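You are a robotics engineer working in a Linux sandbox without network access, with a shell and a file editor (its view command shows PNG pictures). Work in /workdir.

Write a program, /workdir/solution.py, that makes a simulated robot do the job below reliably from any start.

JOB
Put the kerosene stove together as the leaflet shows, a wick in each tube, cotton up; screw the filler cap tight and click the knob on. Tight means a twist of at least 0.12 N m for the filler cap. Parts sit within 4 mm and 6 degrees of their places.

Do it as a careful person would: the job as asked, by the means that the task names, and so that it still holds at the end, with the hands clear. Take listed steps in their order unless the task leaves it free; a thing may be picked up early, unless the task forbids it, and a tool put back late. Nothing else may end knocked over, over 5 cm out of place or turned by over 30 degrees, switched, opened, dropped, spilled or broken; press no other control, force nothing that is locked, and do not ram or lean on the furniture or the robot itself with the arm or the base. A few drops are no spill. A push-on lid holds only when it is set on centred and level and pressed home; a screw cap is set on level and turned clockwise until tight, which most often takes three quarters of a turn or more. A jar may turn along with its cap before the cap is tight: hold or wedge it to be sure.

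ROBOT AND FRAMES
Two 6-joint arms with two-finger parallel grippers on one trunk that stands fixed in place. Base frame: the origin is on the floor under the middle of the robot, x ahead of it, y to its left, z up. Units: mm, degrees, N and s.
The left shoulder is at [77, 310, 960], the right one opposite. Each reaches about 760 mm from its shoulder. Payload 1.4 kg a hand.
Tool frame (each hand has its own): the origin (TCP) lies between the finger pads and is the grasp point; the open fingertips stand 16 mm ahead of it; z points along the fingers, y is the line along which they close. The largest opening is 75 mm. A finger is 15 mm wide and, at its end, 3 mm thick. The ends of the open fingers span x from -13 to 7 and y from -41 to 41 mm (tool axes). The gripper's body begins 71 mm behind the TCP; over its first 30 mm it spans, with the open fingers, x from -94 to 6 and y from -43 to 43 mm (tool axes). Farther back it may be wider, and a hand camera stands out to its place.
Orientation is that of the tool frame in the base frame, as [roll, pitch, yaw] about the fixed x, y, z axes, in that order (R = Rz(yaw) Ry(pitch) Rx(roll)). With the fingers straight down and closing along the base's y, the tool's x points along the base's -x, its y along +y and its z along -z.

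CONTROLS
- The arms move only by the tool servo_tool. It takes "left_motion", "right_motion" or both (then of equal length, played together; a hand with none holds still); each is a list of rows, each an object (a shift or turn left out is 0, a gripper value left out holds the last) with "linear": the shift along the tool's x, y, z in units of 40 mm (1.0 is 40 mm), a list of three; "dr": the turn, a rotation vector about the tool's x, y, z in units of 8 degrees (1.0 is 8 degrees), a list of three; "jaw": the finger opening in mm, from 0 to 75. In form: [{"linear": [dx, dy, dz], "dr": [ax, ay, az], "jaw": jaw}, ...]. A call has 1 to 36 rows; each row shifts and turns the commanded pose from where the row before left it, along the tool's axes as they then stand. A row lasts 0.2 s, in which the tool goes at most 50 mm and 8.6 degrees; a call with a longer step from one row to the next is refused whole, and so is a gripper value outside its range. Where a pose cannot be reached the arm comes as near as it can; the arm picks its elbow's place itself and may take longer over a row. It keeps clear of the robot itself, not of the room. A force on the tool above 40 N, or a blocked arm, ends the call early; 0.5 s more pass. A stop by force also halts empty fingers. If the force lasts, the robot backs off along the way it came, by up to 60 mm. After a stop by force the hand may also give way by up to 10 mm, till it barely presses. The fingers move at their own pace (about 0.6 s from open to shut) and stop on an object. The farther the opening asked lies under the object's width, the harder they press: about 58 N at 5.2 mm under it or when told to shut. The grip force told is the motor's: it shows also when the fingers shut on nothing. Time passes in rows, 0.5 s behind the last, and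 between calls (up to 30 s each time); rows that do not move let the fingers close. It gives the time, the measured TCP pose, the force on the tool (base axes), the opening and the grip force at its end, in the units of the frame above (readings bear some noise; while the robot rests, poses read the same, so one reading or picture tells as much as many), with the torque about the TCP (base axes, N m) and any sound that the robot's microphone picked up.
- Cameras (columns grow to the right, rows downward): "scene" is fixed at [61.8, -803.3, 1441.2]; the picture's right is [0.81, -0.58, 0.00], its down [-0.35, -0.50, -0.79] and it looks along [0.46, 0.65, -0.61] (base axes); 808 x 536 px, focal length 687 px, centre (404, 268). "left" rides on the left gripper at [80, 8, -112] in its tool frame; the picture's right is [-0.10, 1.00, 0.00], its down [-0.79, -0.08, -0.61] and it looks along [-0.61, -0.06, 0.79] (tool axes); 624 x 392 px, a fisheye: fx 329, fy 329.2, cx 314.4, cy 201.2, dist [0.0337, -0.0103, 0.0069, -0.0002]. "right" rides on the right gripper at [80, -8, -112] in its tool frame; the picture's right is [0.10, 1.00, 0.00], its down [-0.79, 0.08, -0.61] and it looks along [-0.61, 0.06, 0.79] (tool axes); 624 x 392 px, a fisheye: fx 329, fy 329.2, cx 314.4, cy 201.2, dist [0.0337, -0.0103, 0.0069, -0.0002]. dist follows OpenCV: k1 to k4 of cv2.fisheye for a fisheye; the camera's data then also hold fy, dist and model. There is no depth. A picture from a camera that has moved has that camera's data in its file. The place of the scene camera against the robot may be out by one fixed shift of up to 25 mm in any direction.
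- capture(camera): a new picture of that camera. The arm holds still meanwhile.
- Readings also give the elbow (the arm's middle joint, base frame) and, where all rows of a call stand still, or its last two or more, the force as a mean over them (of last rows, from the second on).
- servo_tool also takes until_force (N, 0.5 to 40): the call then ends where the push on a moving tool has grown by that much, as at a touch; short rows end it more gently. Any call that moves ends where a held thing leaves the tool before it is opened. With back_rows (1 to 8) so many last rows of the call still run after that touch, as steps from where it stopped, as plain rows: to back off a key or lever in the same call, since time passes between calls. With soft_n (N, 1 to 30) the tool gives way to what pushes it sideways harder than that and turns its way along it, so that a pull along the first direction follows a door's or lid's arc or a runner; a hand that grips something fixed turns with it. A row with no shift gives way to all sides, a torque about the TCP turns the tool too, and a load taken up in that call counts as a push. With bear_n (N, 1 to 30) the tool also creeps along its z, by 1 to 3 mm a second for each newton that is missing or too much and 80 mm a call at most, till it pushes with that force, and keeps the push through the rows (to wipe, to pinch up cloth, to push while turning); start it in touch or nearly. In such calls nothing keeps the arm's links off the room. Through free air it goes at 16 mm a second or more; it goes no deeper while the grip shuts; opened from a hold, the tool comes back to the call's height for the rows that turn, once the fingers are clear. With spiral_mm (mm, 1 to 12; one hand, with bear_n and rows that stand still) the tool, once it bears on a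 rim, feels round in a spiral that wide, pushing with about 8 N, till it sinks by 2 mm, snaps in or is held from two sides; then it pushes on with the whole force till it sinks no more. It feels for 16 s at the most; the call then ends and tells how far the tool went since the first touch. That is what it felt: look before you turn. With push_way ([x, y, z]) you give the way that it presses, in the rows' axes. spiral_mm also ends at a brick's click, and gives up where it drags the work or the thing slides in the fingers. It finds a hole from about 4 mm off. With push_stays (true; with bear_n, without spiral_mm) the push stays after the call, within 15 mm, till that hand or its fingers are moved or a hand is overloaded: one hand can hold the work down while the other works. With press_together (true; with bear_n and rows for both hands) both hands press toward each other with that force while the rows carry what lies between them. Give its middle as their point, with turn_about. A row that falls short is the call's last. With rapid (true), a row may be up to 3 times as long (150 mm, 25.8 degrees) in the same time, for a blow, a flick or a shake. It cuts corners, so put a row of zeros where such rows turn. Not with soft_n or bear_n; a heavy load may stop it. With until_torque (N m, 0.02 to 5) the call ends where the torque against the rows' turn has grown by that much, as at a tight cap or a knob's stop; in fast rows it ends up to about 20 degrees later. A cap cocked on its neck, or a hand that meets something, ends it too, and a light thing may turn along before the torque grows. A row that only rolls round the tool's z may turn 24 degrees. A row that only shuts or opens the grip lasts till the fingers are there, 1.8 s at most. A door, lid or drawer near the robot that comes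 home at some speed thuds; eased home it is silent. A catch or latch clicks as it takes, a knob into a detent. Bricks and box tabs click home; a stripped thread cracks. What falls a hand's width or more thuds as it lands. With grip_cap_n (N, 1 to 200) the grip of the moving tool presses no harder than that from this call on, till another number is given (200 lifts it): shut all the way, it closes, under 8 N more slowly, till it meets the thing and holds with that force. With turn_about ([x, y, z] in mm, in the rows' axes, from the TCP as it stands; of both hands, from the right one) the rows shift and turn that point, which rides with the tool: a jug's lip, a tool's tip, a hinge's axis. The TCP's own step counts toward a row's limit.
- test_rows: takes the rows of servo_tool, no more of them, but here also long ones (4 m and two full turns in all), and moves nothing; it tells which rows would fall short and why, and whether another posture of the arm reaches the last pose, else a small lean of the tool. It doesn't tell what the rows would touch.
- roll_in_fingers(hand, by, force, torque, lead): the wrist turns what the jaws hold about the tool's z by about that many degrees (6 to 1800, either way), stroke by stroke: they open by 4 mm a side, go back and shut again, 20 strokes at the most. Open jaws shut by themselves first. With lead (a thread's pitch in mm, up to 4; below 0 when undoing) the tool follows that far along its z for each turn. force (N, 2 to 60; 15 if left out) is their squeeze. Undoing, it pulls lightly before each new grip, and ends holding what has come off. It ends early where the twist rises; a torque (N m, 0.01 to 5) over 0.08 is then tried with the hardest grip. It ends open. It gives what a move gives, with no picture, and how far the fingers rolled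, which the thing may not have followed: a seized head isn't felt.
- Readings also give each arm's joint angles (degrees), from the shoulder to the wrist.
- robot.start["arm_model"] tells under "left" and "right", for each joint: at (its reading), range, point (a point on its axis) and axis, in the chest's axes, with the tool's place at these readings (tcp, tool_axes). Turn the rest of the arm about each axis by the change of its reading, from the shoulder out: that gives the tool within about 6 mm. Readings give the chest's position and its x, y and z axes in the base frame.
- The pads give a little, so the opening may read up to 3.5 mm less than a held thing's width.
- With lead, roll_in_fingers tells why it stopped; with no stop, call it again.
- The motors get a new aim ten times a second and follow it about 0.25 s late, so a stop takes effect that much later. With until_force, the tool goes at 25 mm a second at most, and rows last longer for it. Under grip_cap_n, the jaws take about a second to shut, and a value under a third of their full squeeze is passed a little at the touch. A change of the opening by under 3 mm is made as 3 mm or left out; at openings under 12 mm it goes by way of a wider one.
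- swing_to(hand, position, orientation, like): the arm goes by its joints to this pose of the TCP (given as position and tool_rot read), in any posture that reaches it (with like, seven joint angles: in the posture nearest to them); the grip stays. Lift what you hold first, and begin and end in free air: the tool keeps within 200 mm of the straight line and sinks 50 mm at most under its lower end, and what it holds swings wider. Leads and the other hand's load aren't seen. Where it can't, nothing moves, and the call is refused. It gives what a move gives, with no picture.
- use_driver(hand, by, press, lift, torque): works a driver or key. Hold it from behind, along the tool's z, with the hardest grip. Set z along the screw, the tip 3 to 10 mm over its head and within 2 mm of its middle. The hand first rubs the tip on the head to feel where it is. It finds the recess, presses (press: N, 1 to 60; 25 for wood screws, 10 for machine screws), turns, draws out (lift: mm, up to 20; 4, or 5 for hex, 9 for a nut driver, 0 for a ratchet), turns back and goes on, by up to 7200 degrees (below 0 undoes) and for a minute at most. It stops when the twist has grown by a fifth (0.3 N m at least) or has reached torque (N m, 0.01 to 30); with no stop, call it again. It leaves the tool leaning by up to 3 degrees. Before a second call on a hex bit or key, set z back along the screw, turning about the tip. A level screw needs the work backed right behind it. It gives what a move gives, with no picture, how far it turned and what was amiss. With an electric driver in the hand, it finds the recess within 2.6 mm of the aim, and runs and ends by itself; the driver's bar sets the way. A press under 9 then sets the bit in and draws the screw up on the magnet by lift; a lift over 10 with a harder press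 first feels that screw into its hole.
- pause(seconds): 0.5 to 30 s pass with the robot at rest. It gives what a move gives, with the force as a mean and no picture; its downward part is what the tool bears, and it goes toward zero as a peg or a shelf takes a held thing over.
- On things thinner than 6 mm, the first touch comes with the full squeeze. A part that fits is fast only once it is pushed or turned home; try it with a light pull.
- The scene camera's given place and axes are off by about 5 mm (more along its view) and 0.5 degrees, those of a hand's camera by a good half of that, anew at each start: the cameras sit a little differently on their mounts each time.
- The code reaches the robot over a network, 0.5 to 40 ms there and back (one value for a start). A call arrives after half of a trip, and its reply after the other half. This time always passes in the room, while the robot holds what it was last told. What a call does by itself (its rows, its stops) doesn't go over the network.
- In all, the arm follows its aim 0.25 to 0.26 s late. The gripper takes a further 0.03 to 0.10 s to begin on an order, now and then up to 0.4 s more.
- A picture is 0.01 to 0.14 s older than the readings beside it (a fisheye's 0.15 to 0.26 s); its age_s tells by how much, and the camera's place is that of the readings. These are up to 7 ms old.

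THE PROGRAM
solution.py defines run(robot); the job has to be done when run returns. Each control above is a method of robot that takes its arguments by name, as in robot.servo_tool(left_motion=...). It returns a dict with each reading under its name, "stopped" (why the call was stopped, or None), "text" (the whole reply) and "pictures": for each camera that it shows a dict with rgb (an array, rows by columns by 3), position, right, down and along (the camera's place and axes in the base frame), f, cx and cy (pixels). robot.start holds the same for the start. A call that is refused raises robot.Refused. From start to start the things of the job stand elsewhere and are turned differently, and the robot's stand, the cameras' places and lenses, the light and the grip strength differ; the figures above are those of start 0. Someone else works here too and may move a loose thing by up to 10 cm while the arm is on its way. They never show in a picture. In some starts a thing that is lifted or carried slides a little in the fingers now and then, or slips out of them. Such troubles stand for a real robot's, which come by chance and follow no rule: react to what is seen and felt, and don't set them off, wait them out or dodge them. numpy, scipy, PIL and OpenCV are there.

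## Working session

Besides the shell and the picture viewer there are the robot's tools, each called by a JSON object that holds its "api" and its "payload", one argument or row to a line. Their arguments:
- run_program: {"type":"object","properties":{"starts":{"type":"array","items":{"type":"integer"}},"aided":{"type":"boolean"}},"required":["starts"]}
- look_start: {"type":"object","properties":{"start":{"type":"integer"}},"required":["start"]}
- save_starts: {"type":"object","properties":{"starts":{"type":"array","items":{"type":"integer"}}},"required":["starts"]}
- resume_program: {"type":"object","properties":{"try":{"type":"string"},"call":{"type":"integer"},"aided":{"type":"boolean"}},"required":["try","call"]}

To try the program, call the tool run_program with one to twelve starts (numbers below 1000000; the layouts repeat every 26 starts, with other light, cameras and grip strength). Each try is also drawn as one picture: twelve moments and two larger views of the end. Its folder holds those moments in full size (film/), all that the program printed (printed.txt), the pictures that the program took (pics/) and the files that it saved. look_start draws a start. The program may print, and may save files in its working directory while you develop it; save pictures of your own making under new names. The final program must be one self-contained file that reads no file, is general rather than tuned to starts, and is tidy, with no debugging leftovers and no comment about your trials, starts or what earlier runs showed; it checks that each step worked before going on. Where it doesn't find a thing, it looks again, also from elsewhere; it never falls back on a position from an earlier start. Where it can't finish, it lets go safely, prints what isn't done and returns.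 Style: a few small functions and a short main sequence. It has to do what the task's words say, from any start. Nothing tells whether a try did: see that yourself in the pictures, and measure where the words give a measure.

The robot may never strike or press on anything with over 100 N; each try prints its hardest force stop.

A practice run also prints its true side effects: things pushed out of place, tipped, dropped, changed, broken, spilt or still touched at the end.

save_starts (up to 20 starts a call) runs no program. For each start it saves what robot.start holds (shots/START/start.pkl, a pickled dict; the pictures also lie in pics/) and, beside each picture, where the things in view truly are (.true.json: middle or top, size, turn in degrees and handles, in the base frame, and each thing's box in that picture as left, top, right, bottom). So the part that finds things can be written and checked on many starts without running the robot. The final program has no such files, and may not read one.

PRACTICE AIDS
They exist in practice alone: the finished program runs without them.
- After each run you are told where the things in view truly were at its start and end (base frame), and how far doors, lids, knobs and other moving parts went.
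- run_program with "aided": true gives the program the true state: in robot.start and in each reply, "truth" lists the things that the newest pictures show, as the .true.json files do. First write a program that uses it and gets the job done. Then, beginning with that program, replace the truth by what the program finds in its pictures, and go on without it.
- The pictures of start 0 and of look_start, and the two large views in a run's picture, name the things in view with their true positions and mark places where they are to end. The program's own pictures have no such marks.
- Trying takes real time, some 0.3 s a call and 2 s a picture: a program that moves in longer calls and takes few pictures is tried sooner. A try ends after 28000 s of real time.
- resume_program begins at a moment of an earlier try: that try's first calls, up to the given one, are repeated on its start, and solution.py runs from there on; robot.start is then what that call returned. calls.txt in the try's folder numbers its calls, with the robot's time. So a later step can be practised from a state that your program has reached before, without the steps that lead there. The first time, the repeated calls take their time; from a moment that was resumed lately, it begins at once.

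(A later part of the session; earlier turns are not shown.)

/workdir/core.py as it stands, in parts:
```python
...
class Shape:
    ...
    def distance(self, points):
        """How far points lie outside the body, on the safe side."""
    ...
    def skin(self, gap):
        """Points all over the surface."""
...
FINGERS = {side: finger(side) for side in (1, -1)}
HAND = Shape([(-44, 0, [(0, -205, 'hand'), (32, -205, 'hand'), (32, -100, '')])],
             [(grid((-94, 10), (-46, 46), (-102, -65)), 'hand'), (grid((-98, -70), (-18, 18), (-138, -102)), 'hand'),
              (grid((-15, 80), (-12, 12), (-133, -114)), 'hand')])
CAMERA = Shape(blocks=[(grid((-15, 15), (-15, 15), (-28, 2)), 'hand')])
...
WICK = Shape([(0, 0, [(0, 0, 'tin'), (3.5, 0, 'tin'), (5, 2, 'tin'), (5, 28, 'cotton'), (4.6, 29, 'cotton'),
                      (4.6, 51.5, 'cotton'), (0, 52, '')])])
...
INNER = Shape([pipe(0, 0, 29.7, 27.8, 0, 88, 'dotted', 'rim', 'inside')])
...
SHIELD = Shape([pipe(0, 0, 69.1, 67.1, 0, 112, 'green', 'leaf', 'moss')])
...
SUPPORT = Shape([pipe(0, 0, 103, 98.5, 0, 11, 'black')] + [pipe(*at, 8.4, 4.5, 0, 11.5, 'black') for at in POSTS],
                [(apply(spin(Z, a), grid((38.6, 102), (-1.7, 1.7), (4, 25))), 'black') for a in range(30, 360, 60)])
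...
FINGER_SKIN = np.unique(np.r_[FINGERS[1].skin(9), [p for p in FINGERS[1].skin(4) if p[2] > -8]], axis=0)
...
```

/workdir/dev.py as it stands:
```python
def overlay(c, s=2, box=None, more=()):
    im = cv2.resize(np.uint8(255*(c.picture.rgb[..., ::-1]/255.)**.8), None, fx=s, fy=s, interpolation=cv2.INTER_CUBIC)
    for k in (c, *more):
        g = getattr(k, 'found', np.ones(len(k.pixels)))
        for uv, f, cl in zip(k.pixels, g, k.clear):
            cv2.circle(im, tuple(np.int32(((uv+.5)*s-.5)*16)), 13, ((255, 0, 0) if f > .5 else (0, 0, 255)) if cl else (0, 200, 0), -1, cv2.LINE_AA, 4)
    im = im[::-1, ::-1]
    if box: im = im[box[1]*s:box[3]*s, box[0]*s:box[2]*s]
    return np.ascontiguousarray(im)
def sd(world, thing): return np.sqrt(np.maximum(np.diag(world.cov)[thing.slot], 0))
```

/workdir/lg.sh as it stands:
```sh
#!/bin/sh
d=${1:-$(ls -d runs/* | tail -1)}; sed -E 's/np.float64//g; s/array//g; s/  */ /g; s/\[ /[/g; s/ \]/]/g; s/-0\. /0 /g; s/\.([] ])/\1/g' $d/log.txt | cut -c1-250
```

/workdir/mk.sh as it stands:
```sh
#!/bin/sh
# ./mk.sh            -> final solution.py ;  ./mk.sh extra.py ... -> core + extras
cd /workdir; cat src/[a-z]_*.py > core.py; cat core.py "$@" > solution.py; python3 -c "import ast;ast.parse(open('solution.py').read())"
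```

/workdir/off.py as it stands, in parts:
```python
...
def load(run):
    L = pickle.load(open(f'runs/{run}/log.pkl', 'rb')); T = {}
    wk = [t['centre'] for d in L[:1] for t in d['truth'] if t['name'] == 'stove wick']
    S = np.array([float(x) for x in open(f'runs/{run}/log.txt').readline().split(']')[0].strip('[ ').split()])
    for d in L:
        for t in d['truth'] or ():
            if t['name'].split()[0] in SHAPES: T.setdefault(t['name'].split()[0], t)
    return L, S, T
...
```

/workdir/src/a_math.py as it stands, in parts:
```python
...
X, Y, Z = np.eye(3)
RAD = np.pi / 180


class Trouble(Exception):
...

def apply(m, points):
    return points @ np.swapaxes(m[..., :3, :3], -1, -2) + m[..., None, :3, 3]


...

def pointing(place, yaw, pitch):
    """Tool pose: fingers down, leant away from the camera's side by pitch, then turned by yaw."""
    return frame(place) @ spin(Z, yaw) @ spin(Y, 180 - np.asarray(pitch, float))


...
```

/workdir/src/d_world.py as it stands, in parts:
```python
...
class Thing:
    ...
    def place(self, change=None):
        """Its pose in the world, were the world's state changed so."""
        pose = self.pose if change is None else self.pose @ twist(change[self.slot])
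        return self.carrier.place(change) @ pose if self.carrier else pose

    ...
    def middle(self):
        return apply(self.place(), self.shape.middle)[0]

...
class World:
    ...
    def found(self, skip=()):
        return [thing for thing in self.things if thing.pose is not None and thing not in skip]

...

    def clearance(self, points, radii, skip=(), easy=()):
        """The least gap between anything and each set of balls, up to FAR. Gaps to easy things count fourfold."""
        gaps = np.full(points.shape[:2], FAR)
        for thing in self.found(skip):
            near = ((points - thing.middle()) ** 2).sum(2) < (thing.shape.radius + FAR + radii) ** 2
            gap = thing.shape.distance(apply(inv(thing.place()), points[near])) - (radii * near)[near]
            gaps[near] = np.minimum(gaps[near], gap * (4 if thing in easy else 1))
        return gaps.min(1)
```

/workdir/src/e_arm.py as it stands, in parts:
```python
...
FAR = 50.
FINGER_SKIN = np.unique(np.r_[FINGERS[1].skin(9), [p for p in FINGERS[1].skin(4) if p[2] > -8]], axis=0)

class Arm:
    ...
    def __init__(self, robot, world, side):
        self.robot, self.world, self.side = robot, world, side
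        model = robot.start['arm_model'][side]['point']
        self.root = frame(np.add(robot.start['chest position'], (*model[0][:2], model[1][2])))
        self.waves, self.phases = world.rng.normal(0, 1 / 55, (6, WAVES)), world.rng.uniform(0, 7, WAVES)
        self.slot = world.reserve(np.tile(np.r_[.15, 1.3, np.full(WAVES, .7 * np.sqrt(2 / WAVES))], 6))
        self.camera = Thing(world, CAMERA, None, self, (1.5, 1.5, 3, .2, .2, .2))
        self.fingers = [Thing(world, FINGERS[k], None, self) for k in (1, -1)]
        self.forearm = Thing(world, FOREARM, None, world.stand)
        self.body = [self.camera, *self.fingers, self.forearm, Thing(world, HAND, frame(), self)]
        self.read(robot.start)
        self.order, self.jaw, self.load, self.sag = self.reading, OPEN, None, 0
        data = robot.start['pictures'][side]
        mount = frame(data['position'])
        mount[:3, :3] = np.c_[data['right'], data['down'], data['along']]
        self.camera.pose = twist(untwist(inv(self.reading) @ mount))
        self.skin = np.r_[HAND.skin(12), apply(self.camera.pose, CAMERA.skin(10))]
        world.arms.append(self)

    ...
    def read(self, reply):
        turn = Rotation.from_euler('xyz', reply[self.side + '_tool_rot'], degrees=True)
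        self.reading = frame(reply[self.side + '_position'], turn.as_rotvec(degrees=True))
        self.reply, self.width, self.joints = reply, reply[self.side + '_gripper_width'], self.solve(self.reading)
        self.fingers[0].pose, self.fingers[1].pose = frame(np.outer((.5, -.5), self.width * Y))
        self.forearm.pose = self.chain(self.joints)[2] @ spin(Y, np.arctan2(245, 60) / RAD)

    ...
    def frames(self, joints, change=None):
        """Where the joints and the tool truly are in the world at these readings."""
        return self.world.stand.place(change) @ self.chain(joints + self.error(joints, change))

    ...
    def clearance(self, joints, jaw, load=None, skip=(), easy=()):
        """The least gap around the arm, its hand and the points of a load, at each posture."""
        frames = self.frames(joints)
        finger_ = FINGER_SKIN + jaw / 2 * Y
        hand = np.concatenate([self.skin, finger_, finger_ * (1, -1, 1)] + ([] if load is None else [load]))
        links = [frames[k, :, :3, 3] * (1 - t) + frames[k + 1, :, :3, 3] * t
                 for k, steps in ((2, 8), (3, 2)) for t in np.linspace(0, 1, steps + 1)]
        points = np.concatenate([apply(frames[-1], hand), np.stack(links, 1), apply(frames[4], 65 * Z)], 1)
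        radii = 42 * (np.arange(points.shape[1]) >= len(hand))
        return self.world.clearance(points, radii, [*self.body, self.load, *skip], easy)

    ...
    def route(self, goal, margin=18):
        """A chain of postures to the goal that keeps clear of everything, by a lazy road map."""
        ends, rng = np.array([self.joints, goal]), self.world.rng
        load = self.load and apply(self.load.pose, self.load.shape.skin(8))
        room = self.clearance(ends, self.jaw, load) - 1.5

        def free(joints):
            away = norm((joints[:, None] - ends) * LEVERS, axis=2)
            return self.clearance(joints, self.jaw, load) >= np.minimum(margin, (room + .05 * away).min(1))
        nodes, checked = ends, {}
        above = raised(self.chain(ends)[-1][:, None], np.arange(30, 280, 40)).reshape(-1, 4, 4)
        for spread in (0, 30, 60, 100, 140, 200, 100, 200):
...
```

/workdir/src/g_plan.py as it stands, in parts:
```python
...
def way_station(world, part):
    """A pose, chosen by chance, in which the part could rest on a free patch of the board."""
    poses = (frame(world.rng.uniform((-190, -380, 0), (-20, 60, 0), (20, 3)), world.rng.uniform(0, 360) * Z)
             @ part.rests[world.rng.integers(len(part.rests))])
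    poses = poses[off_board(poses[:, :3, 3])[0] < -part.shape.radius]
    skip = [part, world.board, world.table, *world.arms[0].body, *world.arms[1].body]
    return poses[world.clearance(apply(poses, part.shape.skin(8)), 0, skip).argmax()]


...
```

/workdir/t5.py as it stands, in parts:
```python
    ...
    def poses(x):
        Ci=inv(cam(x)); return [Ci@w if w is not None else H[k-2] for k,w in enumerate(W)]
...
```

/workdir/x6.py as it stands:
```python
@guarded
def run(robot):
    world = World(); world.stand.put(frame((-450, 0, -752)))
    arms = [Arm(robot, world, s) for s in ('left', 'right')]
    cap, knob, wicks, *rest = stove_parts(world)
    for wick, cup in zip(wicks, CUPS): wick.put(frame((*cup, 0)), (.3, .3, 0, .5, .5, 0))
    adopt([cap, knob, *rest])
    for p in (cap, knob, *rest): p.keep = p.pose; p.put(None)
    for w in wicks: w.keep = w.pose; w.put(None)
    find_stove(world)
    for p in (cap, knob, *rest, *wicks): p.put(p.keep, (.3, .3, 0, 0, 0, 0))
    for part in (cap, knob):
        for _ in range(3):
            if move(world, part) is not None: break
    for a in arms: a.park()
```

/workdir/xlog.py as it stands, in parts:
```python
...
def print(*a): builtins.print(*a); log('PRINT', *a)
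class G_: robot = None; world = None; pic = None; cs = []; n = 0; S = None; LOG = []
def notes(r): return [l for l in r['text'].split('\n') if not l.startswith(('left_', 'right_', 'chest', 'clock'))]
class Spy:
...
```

```bash
cd /workdir && OMP_NUM_THREADS=1 P="filler,knob,wick 1,inner" python3 -m cProfile -s tottime fake.py 2 | head -30; python3 -c "
from core import *
print(len(FINGER_SKIN), len(HAND.skin(12)), len(CAMERA.skin(10)), [len(s.skin(8)) for s in (SUPPORT,SHIELD,INNER,WICK)])"
```

```text
2: filler:l(-1,10)(-30,10)[6s] knob:r(88,-9)(-20,80)[10s] inner:r(-48,30)(30,30)[18s] | 67s 49 calls
         3453885 function calls (3426100 primitive calls) in 67.454 seconds

   Ordered by: internal time

   ncalls  tottime  percall  cumtime  percall filename:lineno(function)
    15479   23.122    0.001   26.548    0.002 core.py:177(distance)
    58471   21.326    0.000   21.326    0.000 {method 'reduce' of 'numpy.ufunc' objects}
      646   15.567    0.024   64.234    0.099 core.py:482(clearance)
    34223    3.000    0.000    3.085    0.000 core.py:51(apply)
    44895    0.532    0.000    1.091    0.000 core.py:24(frame)
      646    0.357    0.001   65.624    0.102 core.py:594(clearance)
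    17903    0.247    0.000    0.494    0.000 _linalg.py:557(inv)
     7184    0.190    0.000    0.220    0.000 core.py:564(error_terms)
     7189    0.163    0.000    1.473    0.000 core.py:542(chain)
    52137    0.094    0.000    0.251    0.000 _stride_tricks_impl.py:481(broadcast_arrays)
    46101    0.081    0.000    0.111    0.000 _twodim_base_impl.py:176(eye)
    44897    0.078    0.000    0.166    0.000 _shape_base_impl.py:1211(tile)
    43544    0.077    0.000    0.077    0.000 {method 'outer' of 'numpy.ufunc' objects}
    16317    0.074    0.000    2.644    0.000 fromnumeric.py:69(_wrapreduction)
    52137    0.071    0.000    0.077    0.000 _stride_tricks_impl.py:413(_broadcast_shape)
       16    0.070    0.004   24.084    1.505 core.py:640(route)
   212403    0.068    0.000    0.068    0.000 {built-in method numpy.array}
      805    0.068    0.000    0.091    0.000 core.py:156(cast)
   112563    0.065    0.000    0.066    0.000 {built-in method builtins.getattr}
    77/74    0.065    0.001    0.068    0.001 {built-in method _imp.create_dynamic}
    15216    0.052    0.000    0.078    0.000 numeric.py:1420(normalize_axis_tuple)
   109882    0.046    0.000    0.046    0.000 {method 'reshape' of 'numpy.ndarray' objects}
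43419/33454    0.046    0.000    1.335    0.000 core.py:395(place)
     4846    0.045    0.000    0.058    0.000 _stride_tricks_impl.py:340(_broadcast_to)
241 668 76 [697, 610, 363, 64]
```

```bash
cd /workdir && python3 - <<'EOF'
s=open('src/d_world.py').read()
a=s.index('    def clearance(self, points, radii')
s=s[:a]+'''    def clearance(self, points, radii=0, skip=(), easy=()):
        """The least gap, up to FAR, round each set of bunches of balls. Gaps to easy things count fourfold."""
        gaps, radii = np.full(len(points), FAR), np.broadcast_to(radii, points.shape[1])
        reach = norm(points - points[:, :, :1], axis=3).max(2)
        for thing in self.found(skip):
            away = norm(points[:, :, 0] - thing.middle(), axis=2) - thing.shape.radius
            i, j = np.nonzero(away - reach - radii < gaps[:, None])
            for count in (1, BUNCH):
                own = apply(inv(thing.place()), points[i, j, :count].reshape(-1, 3))
                gap = thing.shape.distance(own).reshape(-1, count).min(1) - radii[j]
                np.minimum.at(gaps, i, gap * (4 if thing in easy else 1))
                i, j = np.array([i, j])[:, (gap - reach[i, j]) * (4 if thing in easy else 1) < gaps[i]]
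        return gaps


'''
open('src/d_world.py','w').write(s)
s=open('src/a_math.py').read()
s=s.replace('''def pointing(''','''def bunches(points):
    """Points in bunches of near neighbours, each led by its most central one."""
    if len(points) <= BUNCH:
        return np.resize(points[norm(points - points.mean(0), axis=1).argsort()], (1, BUNCH, 3))
    points, half = points[points[:, np.ptp(points, axis=0).argmax()].argsort()], -len(points) // (2 * BUNCH) * -BUNCH
    return np.r_[bunches(points[:half]), bunches(points[half:])]


def pointing(''').replace("RAD = np.pi / 180\n","RAD = np.pi / 180\nBUNCH = 16\n")
s=s.replace('''def apply(m, points):
    return points @ np.swapaxes(m[..., :3, :3], -1, -2) + m[..., None, :3, 3]
''','''def apply(m, points):
    return points @ np.swapaxes(m[..., :3, :3], -1, -2) + m[..., None, :3, 3]
''')
open('src/a_math.py','w').write(s)
s=open('src/e_arm.py').read()
s=s.replace("FINGER_SKIN = np.unique(np.r_[FINGERS[1].skin(9), [p for p in FINGERS[1].skin(4) if p[2] > -8]], axis=0)","FINGER_SKIN = bunches(np.r_[FINGERS[1].skin(9), [p for p in FINGERS[1].skin(4) if p[2] > -8]])")
s=s.replace("self.skin = np.r_[HAND.skin(12), apply(self.camera.pose, CAMERA.skin(10))]","self.skin = bunches(np.r_[HAND.skin(12), apply(self.camera.pose, CAMERA.skin(10))])")
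s=s.replace('''                 for k, steps in ((2, 8), (3, 2)) for t in np.linspace(0, 1, steps + 1)]
        points = np.concatenate([apply(frames[-1], hand), np.stack(links, 1), apply(frames[4], 65 * Z)], 1)
        radii = 42 * (np.arange(points.shape[1]) >= len(hand))
''','''                 for k, count in ((2, BUNCH - 5), (3, 4)) for t in np.linspace(0, 1, count)]
        points = [apply(frames[-1], hand.reshape(-1, 3)), np.stack(links, 1), apply(frames[4], 65 * Z)]
        points, radii = np.concatenate(points, 1).reshape(-1, len(hand) + 1, BUNCH, 3), np.r_[[0] * len(hand), 42]
''')
s=s.replace("load = self.load and apply(self.load.pose, self.load.shape.skin(8))","load = self.load and bunches(apply(self.load.pose, self.load.shape.skin(8)))")
s=s.replace("its hand and the points of a load","its hand and the bunched points of a load")
open('src/e_arm.py','w').write(s)
s=open('src/g_plan.py').read()
s=s.replace("    return poses[world.clearance(apply(poses, part.shape.skin(8)), 0, skip).argmax()]","    return poses[world.clearance(apply(poses[:, None], bunches(part.shape.skin(8))), 0, skip).argmax()]")
open('src/g_plan.py','w').write(s)
EOF
./mk.sh dev.py xlog.py x6.py; OMP_NUM_THREADS=1 P="filler,knob,wick 1,inner" python3 -m cProfile -s tottime fake.py 2 | head -20
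```

```text
2:         586909 function calls (571166 primitive calls) in 0.548 seconds

   Ordered by: internal time

   ncalls  tottime  percall  cumtime  percall filename:lineno(function)
      398    0.042    0.000    0.042    0.000 {built-in method marshal.loads}
    77/74    0.040    0.001    0.044    0.001 {built-in method _imp.create_dynamic}
       40    0.023    0.001    0.023    0.001 {built-in method builtins.compile}
      239    0.012    0.000    0.012    0.000 {built-in method builtins.eval}
    77/58    0.012    0.000    0.040    0.001 {built-in method _imp.exec_dynamic}
       64    0.010    0.000    0.011    0.000 _arraypad_impl.py:85(_pad_simple)
      849    0.010    0.000    0.014    0.000 _index_tricks_impl.py:344(__getitem__)
  626/588    0.008    0.000    0.028    0.000 {built-in method builtins.__build_class__}
     6995    0.008    0.000    0.009    0.000 _docscrape.py:80(is_empty)
  695/111    0.008    0.000    0.021    0.000 _parser.py:511(_parse)
       90    0.008    0.000    0.030    0.000 core.py:148(outline)
      223    0.007    0.000    0.007    0.000 {method 'argsort' of 'numpy.ndarray' objects}
59630/58316    0.006    0.000    0.007    0.000 {built-in method builtins.len}
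     2221    0.006    0.000    0.006    0.000 {built-in method posix.stat}
 1284/111    0.006    0.000    0.014    0.000 _compiler.py:37(_compile)
```

```bash
cd /workdir && OMP_NUM_THREADS=1 P="filler,knob,wick 1,inner" python3 fake.py 2 2>&1 | tail -8
```

```text
                                ~~~~~~~~~~^^^^^^^^^^^^^^^^^^^^^^^
  File "/workdir/core.py", line 658, in route
    room = self.clearance(ends, self.jaw, load) - 1.5
           ~~~~~~~~~~~~~~^^^^^^^^^^^^^^^^^^^^^^
  File "/workdir/core.py", line 616, in clearance
    points, radii = np.concatenate(points, 1).reshape(-1, len(hand) + 1, BUNCH, 3), np.r_[[0] * len(hand), 42]
                    ~~~~~~~~~~~~~~~~~~~~~~~~~~~~~~~~~^^^^^^^^^^^^^^^^^^^^^^^^^^^^^
ValueError: cannot reshape array of size 7686 into shape (80,16,3)
```

```bash
cd /workdir && sed -i 's/apply(frames\[4\], 65 \* Z)/apply(frames[4], 65 * Z[None])/' src/e_arm.py && grep -n "apply(.*\* Z)\|apply(.*middle)" src/*.py | cut -c1-170; ./mk.sh dev.py xlog.py x6.py; OMP_NUM_THREADS=1 P="filler,knob,wick 1,inner" python3 -m cProfile -s tottime fake.py 2 | head -20
```

```text
src/c_see.py:51:        middle = apply(pose, thing.shape.middle)[0]
src/d_world.py:23:        return apply(self.place(), self.shape.middle)[0]
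src/d_world.py:34:        pivot = PAD * Z if isinstance(self.carrier, Arm) else apply(self.pose, self.shape.middle)[0]
src/e_arm.py:120:            forces.append((apply(self.load.pose, self.load.shape.middle)[0], self.load.weight))
src/h_move.py:110:    return quality > .35 and norm(apply(off, part.shape.middle)[0] - part.shape.middle) < 4 and tilt_of(off) < 6
2: filler:l(-1,10)(-30,10) knob:r(88,-9)(-20,80) inner:r(-48,30)(30,30) | 14s 49 calls
         4997802 function calls (4965551 primitive calls) in 14.274 seconds

   Ordered by: internal time

   ncalls  tottime  percall  cumtime  percall filename:lineno(function)
    30958    3.760    0.000    4.172    0.000 core.py:186(distance)
   119725    2.207    0.000    2.207    0.000 {method 'reduce' of 'numpy.ufunc' objects}
      646    2.202    0.003   11.360    0.018 core.py:491(clearance)
    49702    0.922    0.000    0.999    0.000 core.py:52(apply)
    58971    0.628    0.000    1.300    0.000 core.py:25(frame)
    18308    0.438    0.000    2.137    0.000 _linalg.py:2623(norm)
    33382    0.200    0.000    0.436    0.000 _linalg.py:557(inv)
     9535    0.196    0.000    1.751    0.000 core.py:556(chain)
     9530    0.185    0.000    0.213    0.000 core.py:578(error_terms)
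      646    0.173    0.000   12.481    0.019 core.py:608(clearance)
    17299    0.169    0.000    0.169    0.000 {method 'nonzero' of 'numpy.ndarray' objects}
   307521    0.120    0.000    0.120    0.000 {built-in method numpy.array}
    68559    0.117    0.000    0.294    0.000 _stride_tricks_impl.py:481(broadcast_arrays)
    30958    0.101    0.000    0.101    0.000 {method 'at' of 'numpy.ufunc' objects}
```

{"api": "run_program", "payload": {
  "starts": [2],
  "aided": true
}}

```text
start 2: the program ran to its end; ended at 300 s after 169 calls; force stops 0; side effects: stove cap on the floor; picture: runs/017_start2/film.png
truly, at the start (base frame, mm): stove wick middle [375.0, 305.0, 778.0], turned -90.0 degrees; stove wick middle [375.0, 267.0, 778.0], turned -90.0 degrees; stove wick middle [375.0, 229.0, 778.0], turned -90.0 degrees; stove wick middle [375.0, 191.0, 778.0], turned -90.0 degrees; stove wick middle [375.0, 153.0, 778.0], turned -90.0 degrees; stove wick middle [375.0, 115.0, 778.0], turned -90.0 degrees; stove wick middle [375.0, 77.0, 778.0], turned -90.0 degrees; stove wick middle [375.0, 39.0, 778.0], turned -90.0 degrees; inner burner sleeve middle [422.0, -442.0, 796.0], turned 32.0 degrees; outer burner sleeve middle [405.0, -315.0, 800.0], turned -90.0 degrees; heat shield middle [648.0, -264.0, 808.0], turned -26.0 degrees; flame spreader middle [355.0, -199.0, 766.0], turned 56.0 degrees; pan support middle [530.0, 242.0, 765.0], turned -167.0 degrees; filler cap middle [327.0, 177.0, 761.0], turned 69.0 degrees; lever knob middle [363.0, -43.0, 763.0], turned 88.0 degrees; cream work board middle [490.0, -30.0, 753.0], turned -90.0 degrees
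truly, at the end (base frame, mm): stove wick middle [375.0, 305.0, 778.0], turned -90.0 degrees; stove wick middle [375.0, 115.0, 778.0], turned -90.0 degrees; stove wick middle [375.0, 77.0, 778.0], turned -90.0 degrees; stove wick middle [375.0, 39.0, 778.0], turned -90.0 degrees; inner burner sleeve middle [422.0, -442.0, 796.0], turned 32.0 degrees; outer burner sleeve middle [405.0, -315.0, 800.0], turned -90.0 degrees; heat shield middle [648.0, -264.0, 808.0], turned -26.0 degrees; flame spreader middle [355.0, -199.0, 766.0], turned 56.0 degrees; pan support middle [530.0, 242.0, 765.0], turned -166.0 degrees; lever knob middle [373.0, -156.0, 766.0], turned 167.0 degrees
```

```bash
cd /workdir && ./lg.sh
```

```text
S [535 -30 752] 8
> find_stove c0
 NOTE call 1 None ["right joints allow a turn about the tool's z of: [130.0, -130.0]"]
 p1 c2 r finger 0.49 d [0 0 0 0 0 0] at [-169.8 -165.1 360.6] 
 NOTE call 3 None ["left joints allow a turn about the tool's z of: [130.0, -130.0]"]
 p2 c4 l finger 0.58 d [0 0 0 0 0 0] at [-134.8 260.5 360] 
< find_stove 10.9s [537.8 -15.5 754.3]
> plan c7 filler cap
< plan 0.8s left pick(yaw -1 lean 10) place(yaw -30 lean 10) pad [0 0 11] final True [-89 28.3 84]
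> pick c7 filler cap left
 NOTE call 8 None ["right joints allow a turn about the tool's z of: [130.0, -130.0]"]
 NOTE call 9 None ["left joints allow a turn about the tool's z of: [140.0, -100.0]"]
 p6 c10 l filler cap 0.57 0.56 d [0.5 -0.1 0.1 0 0 -0] at [-207.5 206.9 9.1] true[-0.5 0.1 -0.1] t0/0
 NOTE call 11 None ["left joints allow a turn about the tool's z of: [140.0, -100.0]"]
 NOTE call 12 None ["left joints allow a turn about the tool's z of: [140.0, -100.0]"]
 p7 c13 l filler cap 0.49 0.51 d [0.1 0 0 0 0 -0] at [-207.3 206.9 9.1] true[-0.7 0.1 -0.1] t0/0
 NOTE call 14 None ["left joints allow a turn about the tool's z of: [140.0, -100.0]"]
 NOTE call 15 None ["left joints allow a turn about the tool's z of: [140.0, -100.0]"]
 NOTE call 16 None ["left joints allow a turn about the tool's z of: [140.0, -100.0]"]
 NOTE call 17 None ["left joints allow a turn about the tool's z of: [140.0, -100.0]"]
 NOTE call 18 None ["left joints allow a turn about the tool's z of: [140.0, -100.0]"]
 p8 c19 l filler cap 0.48 0.49 d [0 0 0.1 0 0 -0] at [-207.3 206.9 9.2] true[-0.7 0.1 -0.2] t0/0
 NOTE call 20 None ["left joints allow a turn about the tool's z of: [140.0, -100.0]"]
 NOTE call 21 None ["left joints allow a turn about the tool's z of: [140.0, -100.0]"]
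 NOTE call 22 None ["left joints allow a turn about the tool's z of: [140.0, -100.0]"]
 NOTE call 23 None ["left joints allow a turn about the tool's z of: [140.0, -100.0]"]
 NOTE call 24 None ["left joints allow a turn about the tool's z of: [140.0, -100.0]"]
 NOTE call 25 None ["left joints allow a turn about the tool's z of: [140.0, -100.0]"]
 NOTE call 26 None ["left joints allow a turn about the tool's z of: [140.0, -100.0]"]
 p9 c27 l filler cap 0.61 0.65 d [0.7 0 0.4 -0.1 -2.7 -0] at [-210.2 207.4 46.8] true[-0.8 -0.4 -0.8] t1/2
< pick 85.6s width 28.6 force 51.6
> insert c27 filler cap left
 NOTE call 28 None ["left joints allow a turn about the tool's z of: [120.0, -110.0]"]
 NOTE call 29 None ["right joints allow a turn about the tool's z of: [150.0, -90.0]"]
 p10 c30 l filler cap 0.80 0.81 d [-0.3 0 -0.2 -0.2 1 -0] at [-101.6 27.6 113.8] true[-0.4 0.4 -0.8] t3/1
 p11 c31 r filler cap 0.51 0.56 d [0.2 0 -0.2 0 0 0] at [-101.7 27.5 113.5] true[-0.3 0.5 -0.5] t3/1
 NOTE call 32 None ["left joints allow a turn about the tool's z of: [70.0, -110.0]"]
 NOTE call 33 None ["left joints allow a turn about the tool's z of: [60.0, -110.0]"]
 NOTE call 34 None ["left joints allow a turn about the tool's z of: [60.0, -110.0]"]
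 NOTE call 35 None ["left joints allow a turn about the tool's z of: [60.0, -110.0]"]
 NOTE call 36 None ["left joints allow a turn about the tool's z of: [60.0, -110.0]"]
 p12 c37 l filler cap 0.60 0.76 d [2.5 0 0.4 0 -9.5 -0] at [-93.3 32.9 103.2] true[0.3 0.1 -0.2] t6/8
 p13 c38 r filler cap 0.46 0.58 d [0.7 0 0.6 0 1.8 0] at [-92.5 32.3 103.9] true[-0.5 0.7 -0.9] t6/6
 NOTE call 39 None ['left hand out of reach, approached as far as the arm can: row 1 (row 1: joint 4 at its end (1 is at the shoulder); short by 7.0 mm and 3.0 degrees)', "left joints allow a turn about the tool's z of: [80.0, -110.0]"]
 NOTE call 40 None ['left hand out of reach, approached as far as the arm can: row 1 (row 1: joint 4 at its end (1 is at the shoulder); short by 8.0 mm and 3.0 degrees)', "left joints allow a turn about the tool's z of: [80.0, -110.0]"]
 NOTE call 41 None ['left hand out of reach, approached as far as the arm can: row 2 (row 2: joint 4 at its end (1 is at the shoulder); short by 7.0 mm and 3.0 degrees)', "left joints allow a turn about the tool's z of: [70.0, -110.0]"]
 NOTE call 42 None ["left joints allow a turn about the tool's z of: [60.0, -110.0]"]
 p14 c43 l filler cap 0.72 0.73 d [0.1 -0.1 -0.7 -0.1 -3.4 -0] at [-139.3 66.3 74.3] true[-0.7 0.7 -0.3] t4/1
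 p15 c44 r filler cap 0.70 0.73 d [-0.1 0 0.1 0 0 -0] at [-139.3 66.4 74.4] true[-0.7 0.6 -0.4] t4/1
 NOTE call 45 None ["left joints allow a turn about the tool's z of: [60.0, -120.0]"]
 NOTE call 46 None ["left joints allow a turn about the tool's z of: [60.0, -120.0]"]
 NOTE call 47 None ["left joints allow a turn about the tool's z of: [120.0, -120.0]"]
 NOTE call 48 None ["left hand out of reach, approached as far as the arm can: row 4 (row 4: the arm would meet the robot's body; short by 19.0 mm and 0.0 degrees)", "left joints allow a turn about the tool's z of: [0.0, -70.0]"]
 p16 c49 l filler cap 0.00 0.00 d [0 0 0 0 0 -0] at [-350.7 225.8 18] true[-1.3 0.2 -1] t4/1
 p17 c50 r filler cap 0.49 0.57 d [-1.8 0 -1.2 0 0.5 0] at [-352.6 226.9 17.1] true[0.6 -0.9 -0.1] t4/2
 NOTE call 51 None ["left hand out of reach, approached as far as the arm can: row 1 (row 1: the arm would meet the robot's body; short by 47.0 mm and 1.0 degrees)", "left joints allow a turn about the tool's z of: [0.0, -70.0]"]
 NOTE call 52 None ["left hand out of reach, approached as far as the arm can: row 1 (row 1: the arm would meet the robot's body; short by 47.0 mm and 0.0 degrees)", "left joints allow a turn about the tool's z of: [0.0, -70.0]"]
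 NOTE call 53 None ["left hand out of reach, approached as far as the arm can: row 1 (row 1: the arm would meet the robot's body; short by 47.0 mm and 0.0 degrees)", "left joints allow a turn about the tool's z of: [0.0, -70.0]"]
 NOTE call 54 None ["left hand out of reach, approached as far as the arm can: row 1 (row 1: the arm would meet the robot's body; short by 45.0 mm and 0.0 degrees)", "left joints allow a turn about the tool's z of: [0.0, -70.0]"]
 p18 c55 l filler cap 0.00 0.00 d [0 0 0 0 0 -0] at [-352.8 227 17] true[0.8 -1 0] t4/2
 p19 c56 r filler cap 0.61 0.61 d [-0.2 0 -0.2 0 -0.3 -0] at [-353.3 227.4 16.6] true[1.3 -1.4 0.4] t4/1
 NOTE call 57 None ["left hand out of reach, approached as far as the arm can: row 1 (row 1: the arm would meet the robot's body; short by 45.0 mm and 0.0 degrees)", "left joints allow a turn about the tool's z of: [0.0, -70.0]"]
 p20 c58 l filler cap 0.00 0.00 d [0 0 0 0 0 -0] at [-353.5 227.5 16.6] true[1.5 -1.5 0.4] t4/1
 p21 c59 r filler cap 0.69 0.70 d [0 0 0 0 0 -0] at [-353.7 227.5 16.4] true[1.7 -1.5 0.6] t4/2
< insert 61.9s eyes 2 at [-329.1 40.2 -76.6 0.2 1.6 -0.2]
 NOTE call 60 None ["left joints allow a turn about the tool's z of: [0.0, -70.0]", 'heard: thud, thud']
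 NOTE call 61 None ["left hand out of reach, approached as far as the arm can: row 1 (row 1: the arm would meet the robot's body; short by 44.0 mm and 0.0 degrees)", "left joints allow a turn about the tool's z of: [0.0, -70.0]"]
> seated c61 filler cap
 p22 c62 l filler cap 0.00 0.00 d [0 0 0 0 0 0] at [-88.4 28.2 93] true[-182.6 127.8 -830] t90/0
 p23 c63 r filler cap 0.18 0.31 d [0 0 0 0 0 0] at [-88.6 28 93] true[-182.4 128 -830] t90/0
< seated 2.5s False [0 0 0 0 0 0]
> plan c63 knob
< plan 1.6s right pick(yaw 88 lean -9) place(yaw -20 lean 80) pad [0 0 17] final True [-107.8 -56.6 66]
> pick c63 knob right
 NOTE call 64 None ["left joints allow a turn about the tool's z of: [130.0, -130.0]"]
 NOTE call 65 None ["right joints allow a turn about the tool's z of: [160.0, -70.0]"]
 p24 c66 r knob 0.55 0.56 d [0 -2.3 1.6 -1.9 0 0] at [-170.1 -11.5 11] true[0.1 -1.5 0] t89/89
 NOTE call 67 None ["right joints allow a turn about the tool's z of: [160.0, -70.0]"]
 NOTE call 68 None ["right joints allow a turn about the tool's z of: [160.0, -70.0]"]
 NOTE call 69 None ["right joints allow a turn about the tool's z of: [160.0, -70.0]"]
 NOTE call 70 None ["right joints allow a turn about the tool's z of: [160.0, -70.0]"]
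 NOTE call 71 None ["right joints allow a turn about the tool's z of: [160.0, -70.0]"]
 p25 c72 r knob 0.52 0.53 d [0 0.1 0.4 0.5 0 -0] at [-170.1 -11.2 11] true[0.1 -1.8 -0] t89/89
 NOTE call 73 None ["right joints allow a turn about the tool's z of: [160.0, -70.0]"]
 p26 c74 r knob 0.51 0.53 d [0.1 0 0.1 0.2 0 -0] at [-170.1 -11 10.9] true[0.1 -2 0.1] t89/89
 NOTE call 75 None ["right joints allow a turn about the tool's z of: [160.0, -70.0]"]
 NOTE call 76 None ["right joints allow a turn about the tool's z of: [160.0, -70.0]"]
 NOTE call 77 None ["right joints allow a turn about the tool's z of: [160.0, -70.0]"]
 NOTE call 78 None ["right joints allow a turn about the tool's z of: [160.0, -70.0]"]
 NOTE call 79 None ["right joints allow a turn about the tool's z of: [160.0, -70.0]"]
 NOTE call 80 None ["right joints allow a turn about the tool's z of: [160.0, -70.0]"]
 NOTE call 81 None ["right joints allow a turn about the tool's z of: [160.0, -70.0]"]
 p27 c82 r knob 0.38 0.41 d [-0.4 0.2 0.8 0.2 -0.2 0] at [-173.2 -14.2 44.3] true[0.2 -1.8 -0.3] t88/89
< pick 55.2s width 20.5 force 51.3
> insert c82 knob right
 NOTE call 83 None ["right joints allow a turn about the tool's z of: [90.0, -140.0]"]
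 NOTE call 84 None ["left joints allow a turn about the tool's z of: [60.0, -180.0]"]
 p28 c85 r knob 0.41 0.46 d [-0.1 -0.1 -0.1 0.1 0.3 -0] at [-105.4 -60.3 118.3] true[0.4 1.3 -3.3] t177/1
 p29 c86 l knob 0.62 0.68 d [-0.9 0 0.5 -0.1 -0.6 -0] at [-106.3 -60.1 118.7] true[1.3 1.1 -3.7] t177/1
 NOTE call 87 None ["right joints allow a turn about the tool's z of: [90.0, -150.0]"]
 NOTE call 88 None ["right joints allow a turn about the tool's z of: [90.0, -150.0]"]
 NOTE call 89 None ["right joints allow a turn about the tool's z of: [90.0, -150.0]"]
 NOTE call 90 None ["right joints allow a turn about the tool's z of: [90.0, -150.0]"]
 NOTE call 91 None ["right joints allow a turn about the tool's z of: [90.0, -150.0]"]
 p30 c92 r knob 0.43 0.50 d [0.3 -0.1 0.4 0.1 6 -0] at [-105.5 -58.9 98.4] true[-0.5 0.9 -3.4] t177/6
 p31 c93 l knob 0.56 0.59 d [-0.7 -0.1 -0.3 -0.2 0.3 -0] at [-106.3 -58.6 98.1] true[0.3 0.6 -3.1] t177/6
 NOTE call 94 None ["right joints allow a turn about the tool's z of: [70.0, -130.0]"]
 NOTE call 95 None ["right joints allow a turn about the tool's z of: [70.0, -130.0]"]
 NOTE call 96 None ["right joints allow a turn about the tool's z of: [70.0, -130.0]"]
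 NOTE call 97 None ["right joints allow a turn about the tool's z of: [70.0, -130.0]"]
 p32 c98 r knob 0.48 0.48 d [0 0 0.1 0.1 0.4 -0] at [-106.9 -56.8 96.9] true[-0.1 0.8 -2.9] t177/0
 p33 c99 l knob 0.50 0.57 d [-0.5 0 0 0 -1.3 0] at [-107.8 -56.3 96.9] true[0.8 0.3 -2.9] t177/1
 NOTE call 100 None ["right joints allow a turn about the tool's z of: [100.0, -130.0]"]
 NOTE call 101 None ["right joints allow a turn about the tool's z of: [100.0, -130.0]"]
 NOTE call 102 None ["right joints allow a turn about the tool's z of: [100.0, -130.0]"]
 NOTE call 103 None ["right joints allow a turn about the tool's z of: [90.0, -130.0]"]
 p34 c104 r knob 0.47 0.48 d [0.1 -0.1 -0.1 0 1.6 -0] at [-107.3 -55.3 96.8] true[0.3 0.3 -2.8] t178/2
 p35 c105 l knob 0.54 0.56 d [-0.1 0 -0.1 0 -0.2 -0] at [-107.6 -55.2 96.7] true[1.6 0.2 -2.7] t178/1
 NOTE call 106 None ["right joints allow a turn about the tool's z of: [40.0, -130.0]"]
 p36 c107 r knob 0.45 0.47 d [-0.1 0 0.1 0.1 0.9 -0] at [-106.3 -54.8 97] true[0.3 0.8 -3] t173/4
 p37 c108 l knob 0.55 0.56 d [-0.1 0 -0.1 0 0 -0] at [-106.4 -54.7 96.9] true[0.4 0.7 -2.9] t174/4
 NOTE call 109 None ["right joints allow a turn about the tool's z of: [40.0, -120.0]"]
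 NOTE call 110 None ["right joints allow a turn about the tool's z of: [40.0, -120.0]"]
 NOTE call 111 None ["right joints allow a turn about the tool's z of: [40.0, -120.0]"]
 NOTE call 112 None ["right joints allow a turn about the tool's z of: [40.0, -120.0]"]
 NOTE call 113 None ["right joints allow a turn about the tool's z of: [40.0, -120.0]"]
 p38 c114 r knob 0.46 0.49 d [0 0 0.1 0.1 0.3 -0] at [-108.9 -54.9 96.8] true[0.9 -0.1 -2.8] t176/0
 p39 c115 l knob 0.57 0.58 d [-0.1 0 -0.1 0 0 -0] at [-109 -54.8 96.7] true[1 -0.2 -2.7] t176/0
 NOTE call 116 None ["right joints allow a turn about the tool's z of: [20.0, -120.0]"]
 p40 c117 r knob 0.37 0.40 d [-0.1 0 0.3 0 -0.2 0] at [-106.4 -54.4 96.9] true[0.4 0.4 -2.9] t177/4
 p41 c118 l knob 0.48 0.61 d [-1.4 0 -0.4 0 -0.3 -0] at [-107.7 -53.9 96.5] true[1.7 -0.1 -2.5] t177/4
 NOTE call 119 None ["right joints allow a turn about the tool's z of: [50.0, -130.0]"]
 NOTE call 120 None ["right joints allow a turn about the tool's z of: [50.0, -120.0]"]
 p42 c121 r knob 0.37 0.41 d [0.4 0 0 -0.2 0.3 0] at [-108.1 -54.9 96.3] true[1.1 -0.1 -2.3] t179/0
 p43 c122 l knob 0.60 0.63 d [-0.2 0 0.1 0 0.8 -0] at [-108.1 -55 96.4] true[1.1 0 -2.4] t179/1
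 NOTE call 123 None ["right joints allow a turn about the tool's z of: [0.0, -120.0]"]
 p44 c124 r knob 0.42 0.44 d [0 0 0.1 -0.1 0.4 0] at [-104.6 -53.3 96.8] true[0.6 0.3 -2.8] t177/3
 p45 c125 l knob 0.57 0.60 d [-0.2 0 -0.1 0 0.2 -0] at [-104.7 -53.2 96.7] true[0.7 0.2 -2.7] t177/3
 NOTE call 126 None ["right joints allow a turn about the tool's z of: [10.0, -110.0]"]
 NOTE call 127 None ["right joints allow a turn about the tool's z of: [10.0, -120.0]"]
 NOTE call 128 None ["right joints allow a turn about the tool's z of: [10.0, -120.0]"]
 NOTE call 129 None ["right joints allow a turn about the tool's z of: [10.0, -110.0]"]
 NOTE call 130 None ["right joints allow a turn about the tool's z of: [0.0, -110.0]"]
 p46 c131 r knob 0.37 0.41 d [0.1 0 0 -0.1 -0.2 0] at [-108.5 -55.2 96.5] true[1.5 0.2 -2.5] t179/0
 p47 c132 l knob 0.57 0.57 d [0 0 0 0 0.2 -0] at [-108.4 -55.2 96.5] true[1.4 0.2 -2.5] t179/0
 NOTE call 133 None ["right joints allow a turn about the tool's z of: [0.0, 0.0]"]
 p48 c134 r knob 0.42 0.48 d [-0.1 -0.1 0.8 -0.4 4.4 0] at [-100.6 -49.6 96] true[-0.4 0.6 -4] t178/4
 p49 c135 l knob 0.51 0.55 d [-0.8 0 -0.6 -0.1 0.1 -0] at [-101.4 -49.3 95.5] true[0.4 0.3 -3.5] t178/4
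 NOTE call 136 None ['right hand out of reach, approached as far as the arm can: row 1 (row 1: joint 4 at its end (1 is at the shoulder); short by 18.0 mm and 6.0 degrees)', "right joints allow a turn about the tool's z of: [10.0, -120.0]"]
 NOTE call 137 None ['right hand out of reach, approached as far as the arm can: row 1 (row 1: joint 4 at its end (1 is at the shoulder); short by 13.0 mm and 6.0 degrees)', "right joints allow a turn about the tool's z of: [10.0, -120.0]"]
 NOTE call 138 None ['right hand out of reach, approached as far as the arm can: row 1 (row 1: joint 4 at its end (1 is at the shoulder); short by 12.0 mm and 4.0 degrees)', "right joints allow a turn about the tool's z of: [10.0, -120.0]"]
 NOTE call 139 None ['right hand out of reach, approached as far as the arm can: row 1 (row 1: joint 4 at its end (1 is at the shoulder); short by 19.0 mm and 6.0 degrees)', "right joints allow a turn about the tool's z of: [10.0, -120.0]"]
 NOTE call 140 None ['right hand out of reach, approached as far as the arm can: row 1 (row 1: joint 4 at its end (1 is at the shoulder); short by 32.0 mm and 7.0 degrees)', "right joints allow a turn about the tool's z of: [10.0, -120.0]"]
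 p50 c141 r knob 0.47 0.47 d [0.1 0 0.1 -0.2 0 0] at [-101.2 -48.4 95.3] true[0.2 0.4 -3.3] t178/4
 p51 c142 l knob 0.54 0.52 d [-0.1 0 -0.1 0 -0.1 0] at [-101.4 -48.4 95.2] true[0.4 0.4 -3.2] t178/4
 NOTE call 143 None ['right hand out of reach, approached as far as the arm can: row 1 (row 1: joint 4 at its end (1 is at the shoulder); short by 30.0 mm and 7.0 degrees)', "right joints allow a turn about the tool's z of: [10.0, -120.0]"]
 NOTE call 144 None ['right hand out of reach, approached as far as the arm can: row 1 (row 1: joint 4 at its end (1 is at the shoulder); short by 27.0 mm and 5.0 degrees)', "right joints allow a turn about the tool's z of: [10.0, -120.0]"]
 NOTE call 145 None ['right hand out of reach, approached as far as the arm can: row 1 (row 1: joint 4 at its end (1 is at the shoulder); short by 29.0 mm and 6.0 degrees)', "right joints allow a turn about the tool's z of: [10.0, -120.0]"]
 NOTE call 146 None ['right hand out of reach, approached as far as the arm can: row 1 (row 1: joint 4 at its end (1 is at the shoulder); short by 37.0 mm and 7.0 degrees)', "right joints allow a turn about the tool's z of: [20.0, -120.0]"]
 p52 c147 r knob 0.39 0.41 d [0.2 0 0.1 -0.1 -0.3 0] at [-118 -67.3 93.7] true[-1 -4.7 -5.7] t177/5
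 p53 c148 l knob 0.19 0.53 d [-3.7 -0.1 0.7 -0.1 1 0] at [-121.1 -66.1 94.7] true[1.1 -6.9 -6.7] t177/6
 NOTE call 149 None ['right hand out of reach, approached as far as the arm can: row 1 (row 1: joint 4 at its end (1 is at the shoulder); short by 40.0 mm and 7.0 degrees)', "right joints allow a turn about the tool's z of: [20.0, -120.0]"]
 NOTE call 150 None ['right hand out of reach, approached as far as the arm can: row 1 (row 1: joint 4 at its end (1 is at the shoulder); short by 33.0 mm and 6.0 degrees)', "right joints allow a turn about the tool's z of: [20.0, -120.0]"]
 NOTE call 151 None ['right hand out of reach, approached as far as the arm can: row 1 (row 1: joint 4 at its end (1 is at the shoulder); short by 30.0 mm and 6.0 degrees)', "right joints allow a turn about the tool's z of: [20.0, -120.0]"]
 NOTE call 152 None ['right hand out of reach, approached as far as the arm can: row 1 (row 1: joint 4 at its end (1 is at the shoulder); short by 32.0 mm and 6.0 degrees)', "right joints allow a turn about the tool's z of: [20.0, -120.0]"]
 p54 c153 r knob 0.40 0.45 d [4.2 0.2 -0.4 0.1 -2.1 -0.1] at [-140.7 -97.7 84.9] true[0.7 -2.3 -2.9] t176/6
 p55 c154 l knob 0.53 0.52 d [0.5 0 0.4 0.1 0.1 -0] at [-140.2 -98.1 85.3] true[0.2 -1.9 -3.3] t176/6
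 NOTE call 155 None ['right hand out of reach, approached as far as the arm can: row 1 (row 1: joint 4 at its end (1 is at the shoulder); short by 30.0 mm and 7.0 degrees)', "right joints allow a turn about the tool's z of: [20.0, -110.0]"]
 NOTE call 156 None ['right hand out of reach, approached as far as the arm can: row 1 (row 1: joint 4 at its end (1 is at the shoulder); short by 30.0 mm and 7.0 degrees)', "right joints allow a turn about the tool's z of: [20.0, -90.0]"]
 NOTE call 157 None ['right hand out of reach, approached as far as the arm can: row 1 (row 1: joint 4 at its end (1 is at the shoulder); short by 30.0 mm and 7.0 degrees)', "right joints allow a turn about the tool's z of: [20.0, -70.0]", 'the right
 NOTE call 158 None ["right hand out of reach, approached as far as the arm can: row 1 (row 1: the arm would meet the robot's body; short by 34.0 mm and 7.0 degrees)", "right joints allow a turn about the tool's z of: [0.0, -60.0]", 'the right forear
 p56 c159 r knob 0.45 0.45 d [-0.1 0.1 -0.1 0 0.3 -0] at [-161.7 -121.6 77.9] true[0.7 -2.4 -3.9] t174/7
 p57 c160 l knob 0.48 0.57 d [-1 -0.1 0.9 -0.1 2.9 0] at [-161.8 -121.5 78.8] true[0.8 -2.5 -4.8] t174/9
 NOTE call 161 None ["right hand out of reach, approached as far as the arm can: row 1 (row 1: the arm would meet the robot's body; short by 37.0 mm and 7.0 degrees)", "right joints allow a turn about the tool's z of: [0.0, -60.0]", 'the right forear
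 p58 c162 r knob 0.45 0.46 d [0.5 0.2 -0.5 0.7 -0.7 -0] at [-161.9 -122.7 77.7] true[0.9 -1.3 -3.7] t174/9
 p59 c163 l knob 0.53 0.43 d [0 0 0.1 0 0.6 0] at [-161.8 -122.8 77.8] true[0.8 -1.2 -3.8] t174/9
< insert 219.9s eyes 2 at [-30.3 -81.7 -2 -5.4 7.5 -13]
 NOTE call 164 None ["right joints allow a turn about the tool's z of: [0.0, -60.0]", 'the right forearm leant on something, up to 15 N']
 NOTE call 165 None ["right hand out of reach, approached as far as the arm can: row 1 (row 1: the arm would meet the robot's body; short by 35.0 mm and 8.0 degrees)", "right joints allow a turn about the tool's z of: [0.0, -60.0]", 'the right forear
> seated c165 knob
 p60 c166 r knob 0.19 0.26 d [0 0 0 0 0 0] at [-110 -55.1 80] true[-52 -70.9 -66] t180/0
 p61 c167 l knob 0.00 0.00 d [0 0 0 0 0 0] at [-110 -55 80] true[-52 -71 -66] t180/0
< seated 2.5s False [0 0 0 0 0 0]
 NOTE call 168 None ["left joints allow a turn about the tool's z of: [130.0, -130.0]", 'the right forearm leant on something, up to 15 N']
 NOTE call 169 None ["right joints allow a turn about the tool's z of: [140.0, -110.0]", 'the right forearm leant on something, up to 15 N']
END 454s cpu 47s calls 169 pics 61
```

```bash
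cd /workdir && python3 - <<'EOF'
s=open('xlog.py').read()
s=s.replace("if not l.startswith(('left_', 'right_', 'chest', 'clock'))]","if not l.startswith(('left_', 'right_', 'chest', 'clock')) and 'joints allow' not in l]")
open('xlog.py','w').write(s)
EOF
cat tools.py; ls runs/017_start2 | head -20; sed -n 26,40p runs/017_start2/calls.txt | cut -c1-200
python3 - <<'EOF'
import cv2, numpy as np
ims=[cv2.imread(f'/workdir/runs/017_start2/o{n:03d}.jpg') for n in (10,11,12,13)]
ims=[cv2.resize(i,None,fx=.75,fy=.75,interpolation=cv2.INTER_AREA) for i in ims]
cv2.imwrite('/workdir/v/a.png',np.vstack([np.hstack(ims[:2]),np.hstack(ims[2:])]))
EOF
```

```text
import json,pickle,numpy as np,cv2
from PIL import Image
def crop(path,box,scale,out):
    im=Image.open(path).crop(box); im=im.resize((int(im.width*scale),int(im.height*scale)),Image.BICUBIC); im.save(out)
def sheet(paths,cols,out,scale=1.0,labels=None):
    ims=[cv2.imread(p) if isinstance(p,str) else p for p in paths]
    ims=[cv2.resize(i,None,fx=scale,fy=scale,interpolation=cv2.INTER_AREA if scale<1 else cv2.INTER_CUBIC) for i in ims]
    h=max(i.shape[0] for i in ims); w=max(i.shape[1] for i in ims)
    rows=(len(ims)+cols-1)//cols
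    S=np.zeros((rows*h,cols*w,3),np.uint8)
    for k,i in enumerate(ims):
        if labels: 
            i=i.copy(); cv2.putText(i,str(labels[k]),(3,14),cv2.FONT_HERSHEY_SIMPLEX,0.5,(255,0,255),1,cv2.LINE_AA)
        S[(k//cols)*h:(k//cols)*h+i.shape[0],(k%cols)*w:(k%cols)*w+i.shape[1]]=i
    cv2.imwrite(out,S)
def up(p): return np.ascontiguousarray(p['rgb'][::-1,::-1,::-1])
def zoom(im,box,s): return cv2.resize(im[box[1]:box[3],box[0]:box[2]],None,fx=s,fy=s,interpolation=cv2.INTER_CUBIC)
calls.txt
film
film.png
log.pkl
log.txt
o001.jpg
o002.jpg
o004.jpg
o005.jpg
o006.jpg
o007.jpg
o008.jpg
o009.jpg
o010.jpg
o011.jpg
o012.jpg
o013.jpg
o014.jpg
o015.jpg
o016.jpg
26 54.5 s servo_tool
27 54.5 s capture
28 62.1 s servo_tool
29 67.2 s servo_tool
30 67.3 s capture
31 68.1 s capture
32 70.2 s servo_tool
33 73.3 s servo_tool
34 76.4 s servo_tool
35 79.7 s servo_tool
36 82.8 s servo_tool
37 82.8 s capture
38 83.6 s capture
39 85.1 s servo_tool
40 85.8 s servo_tool
```

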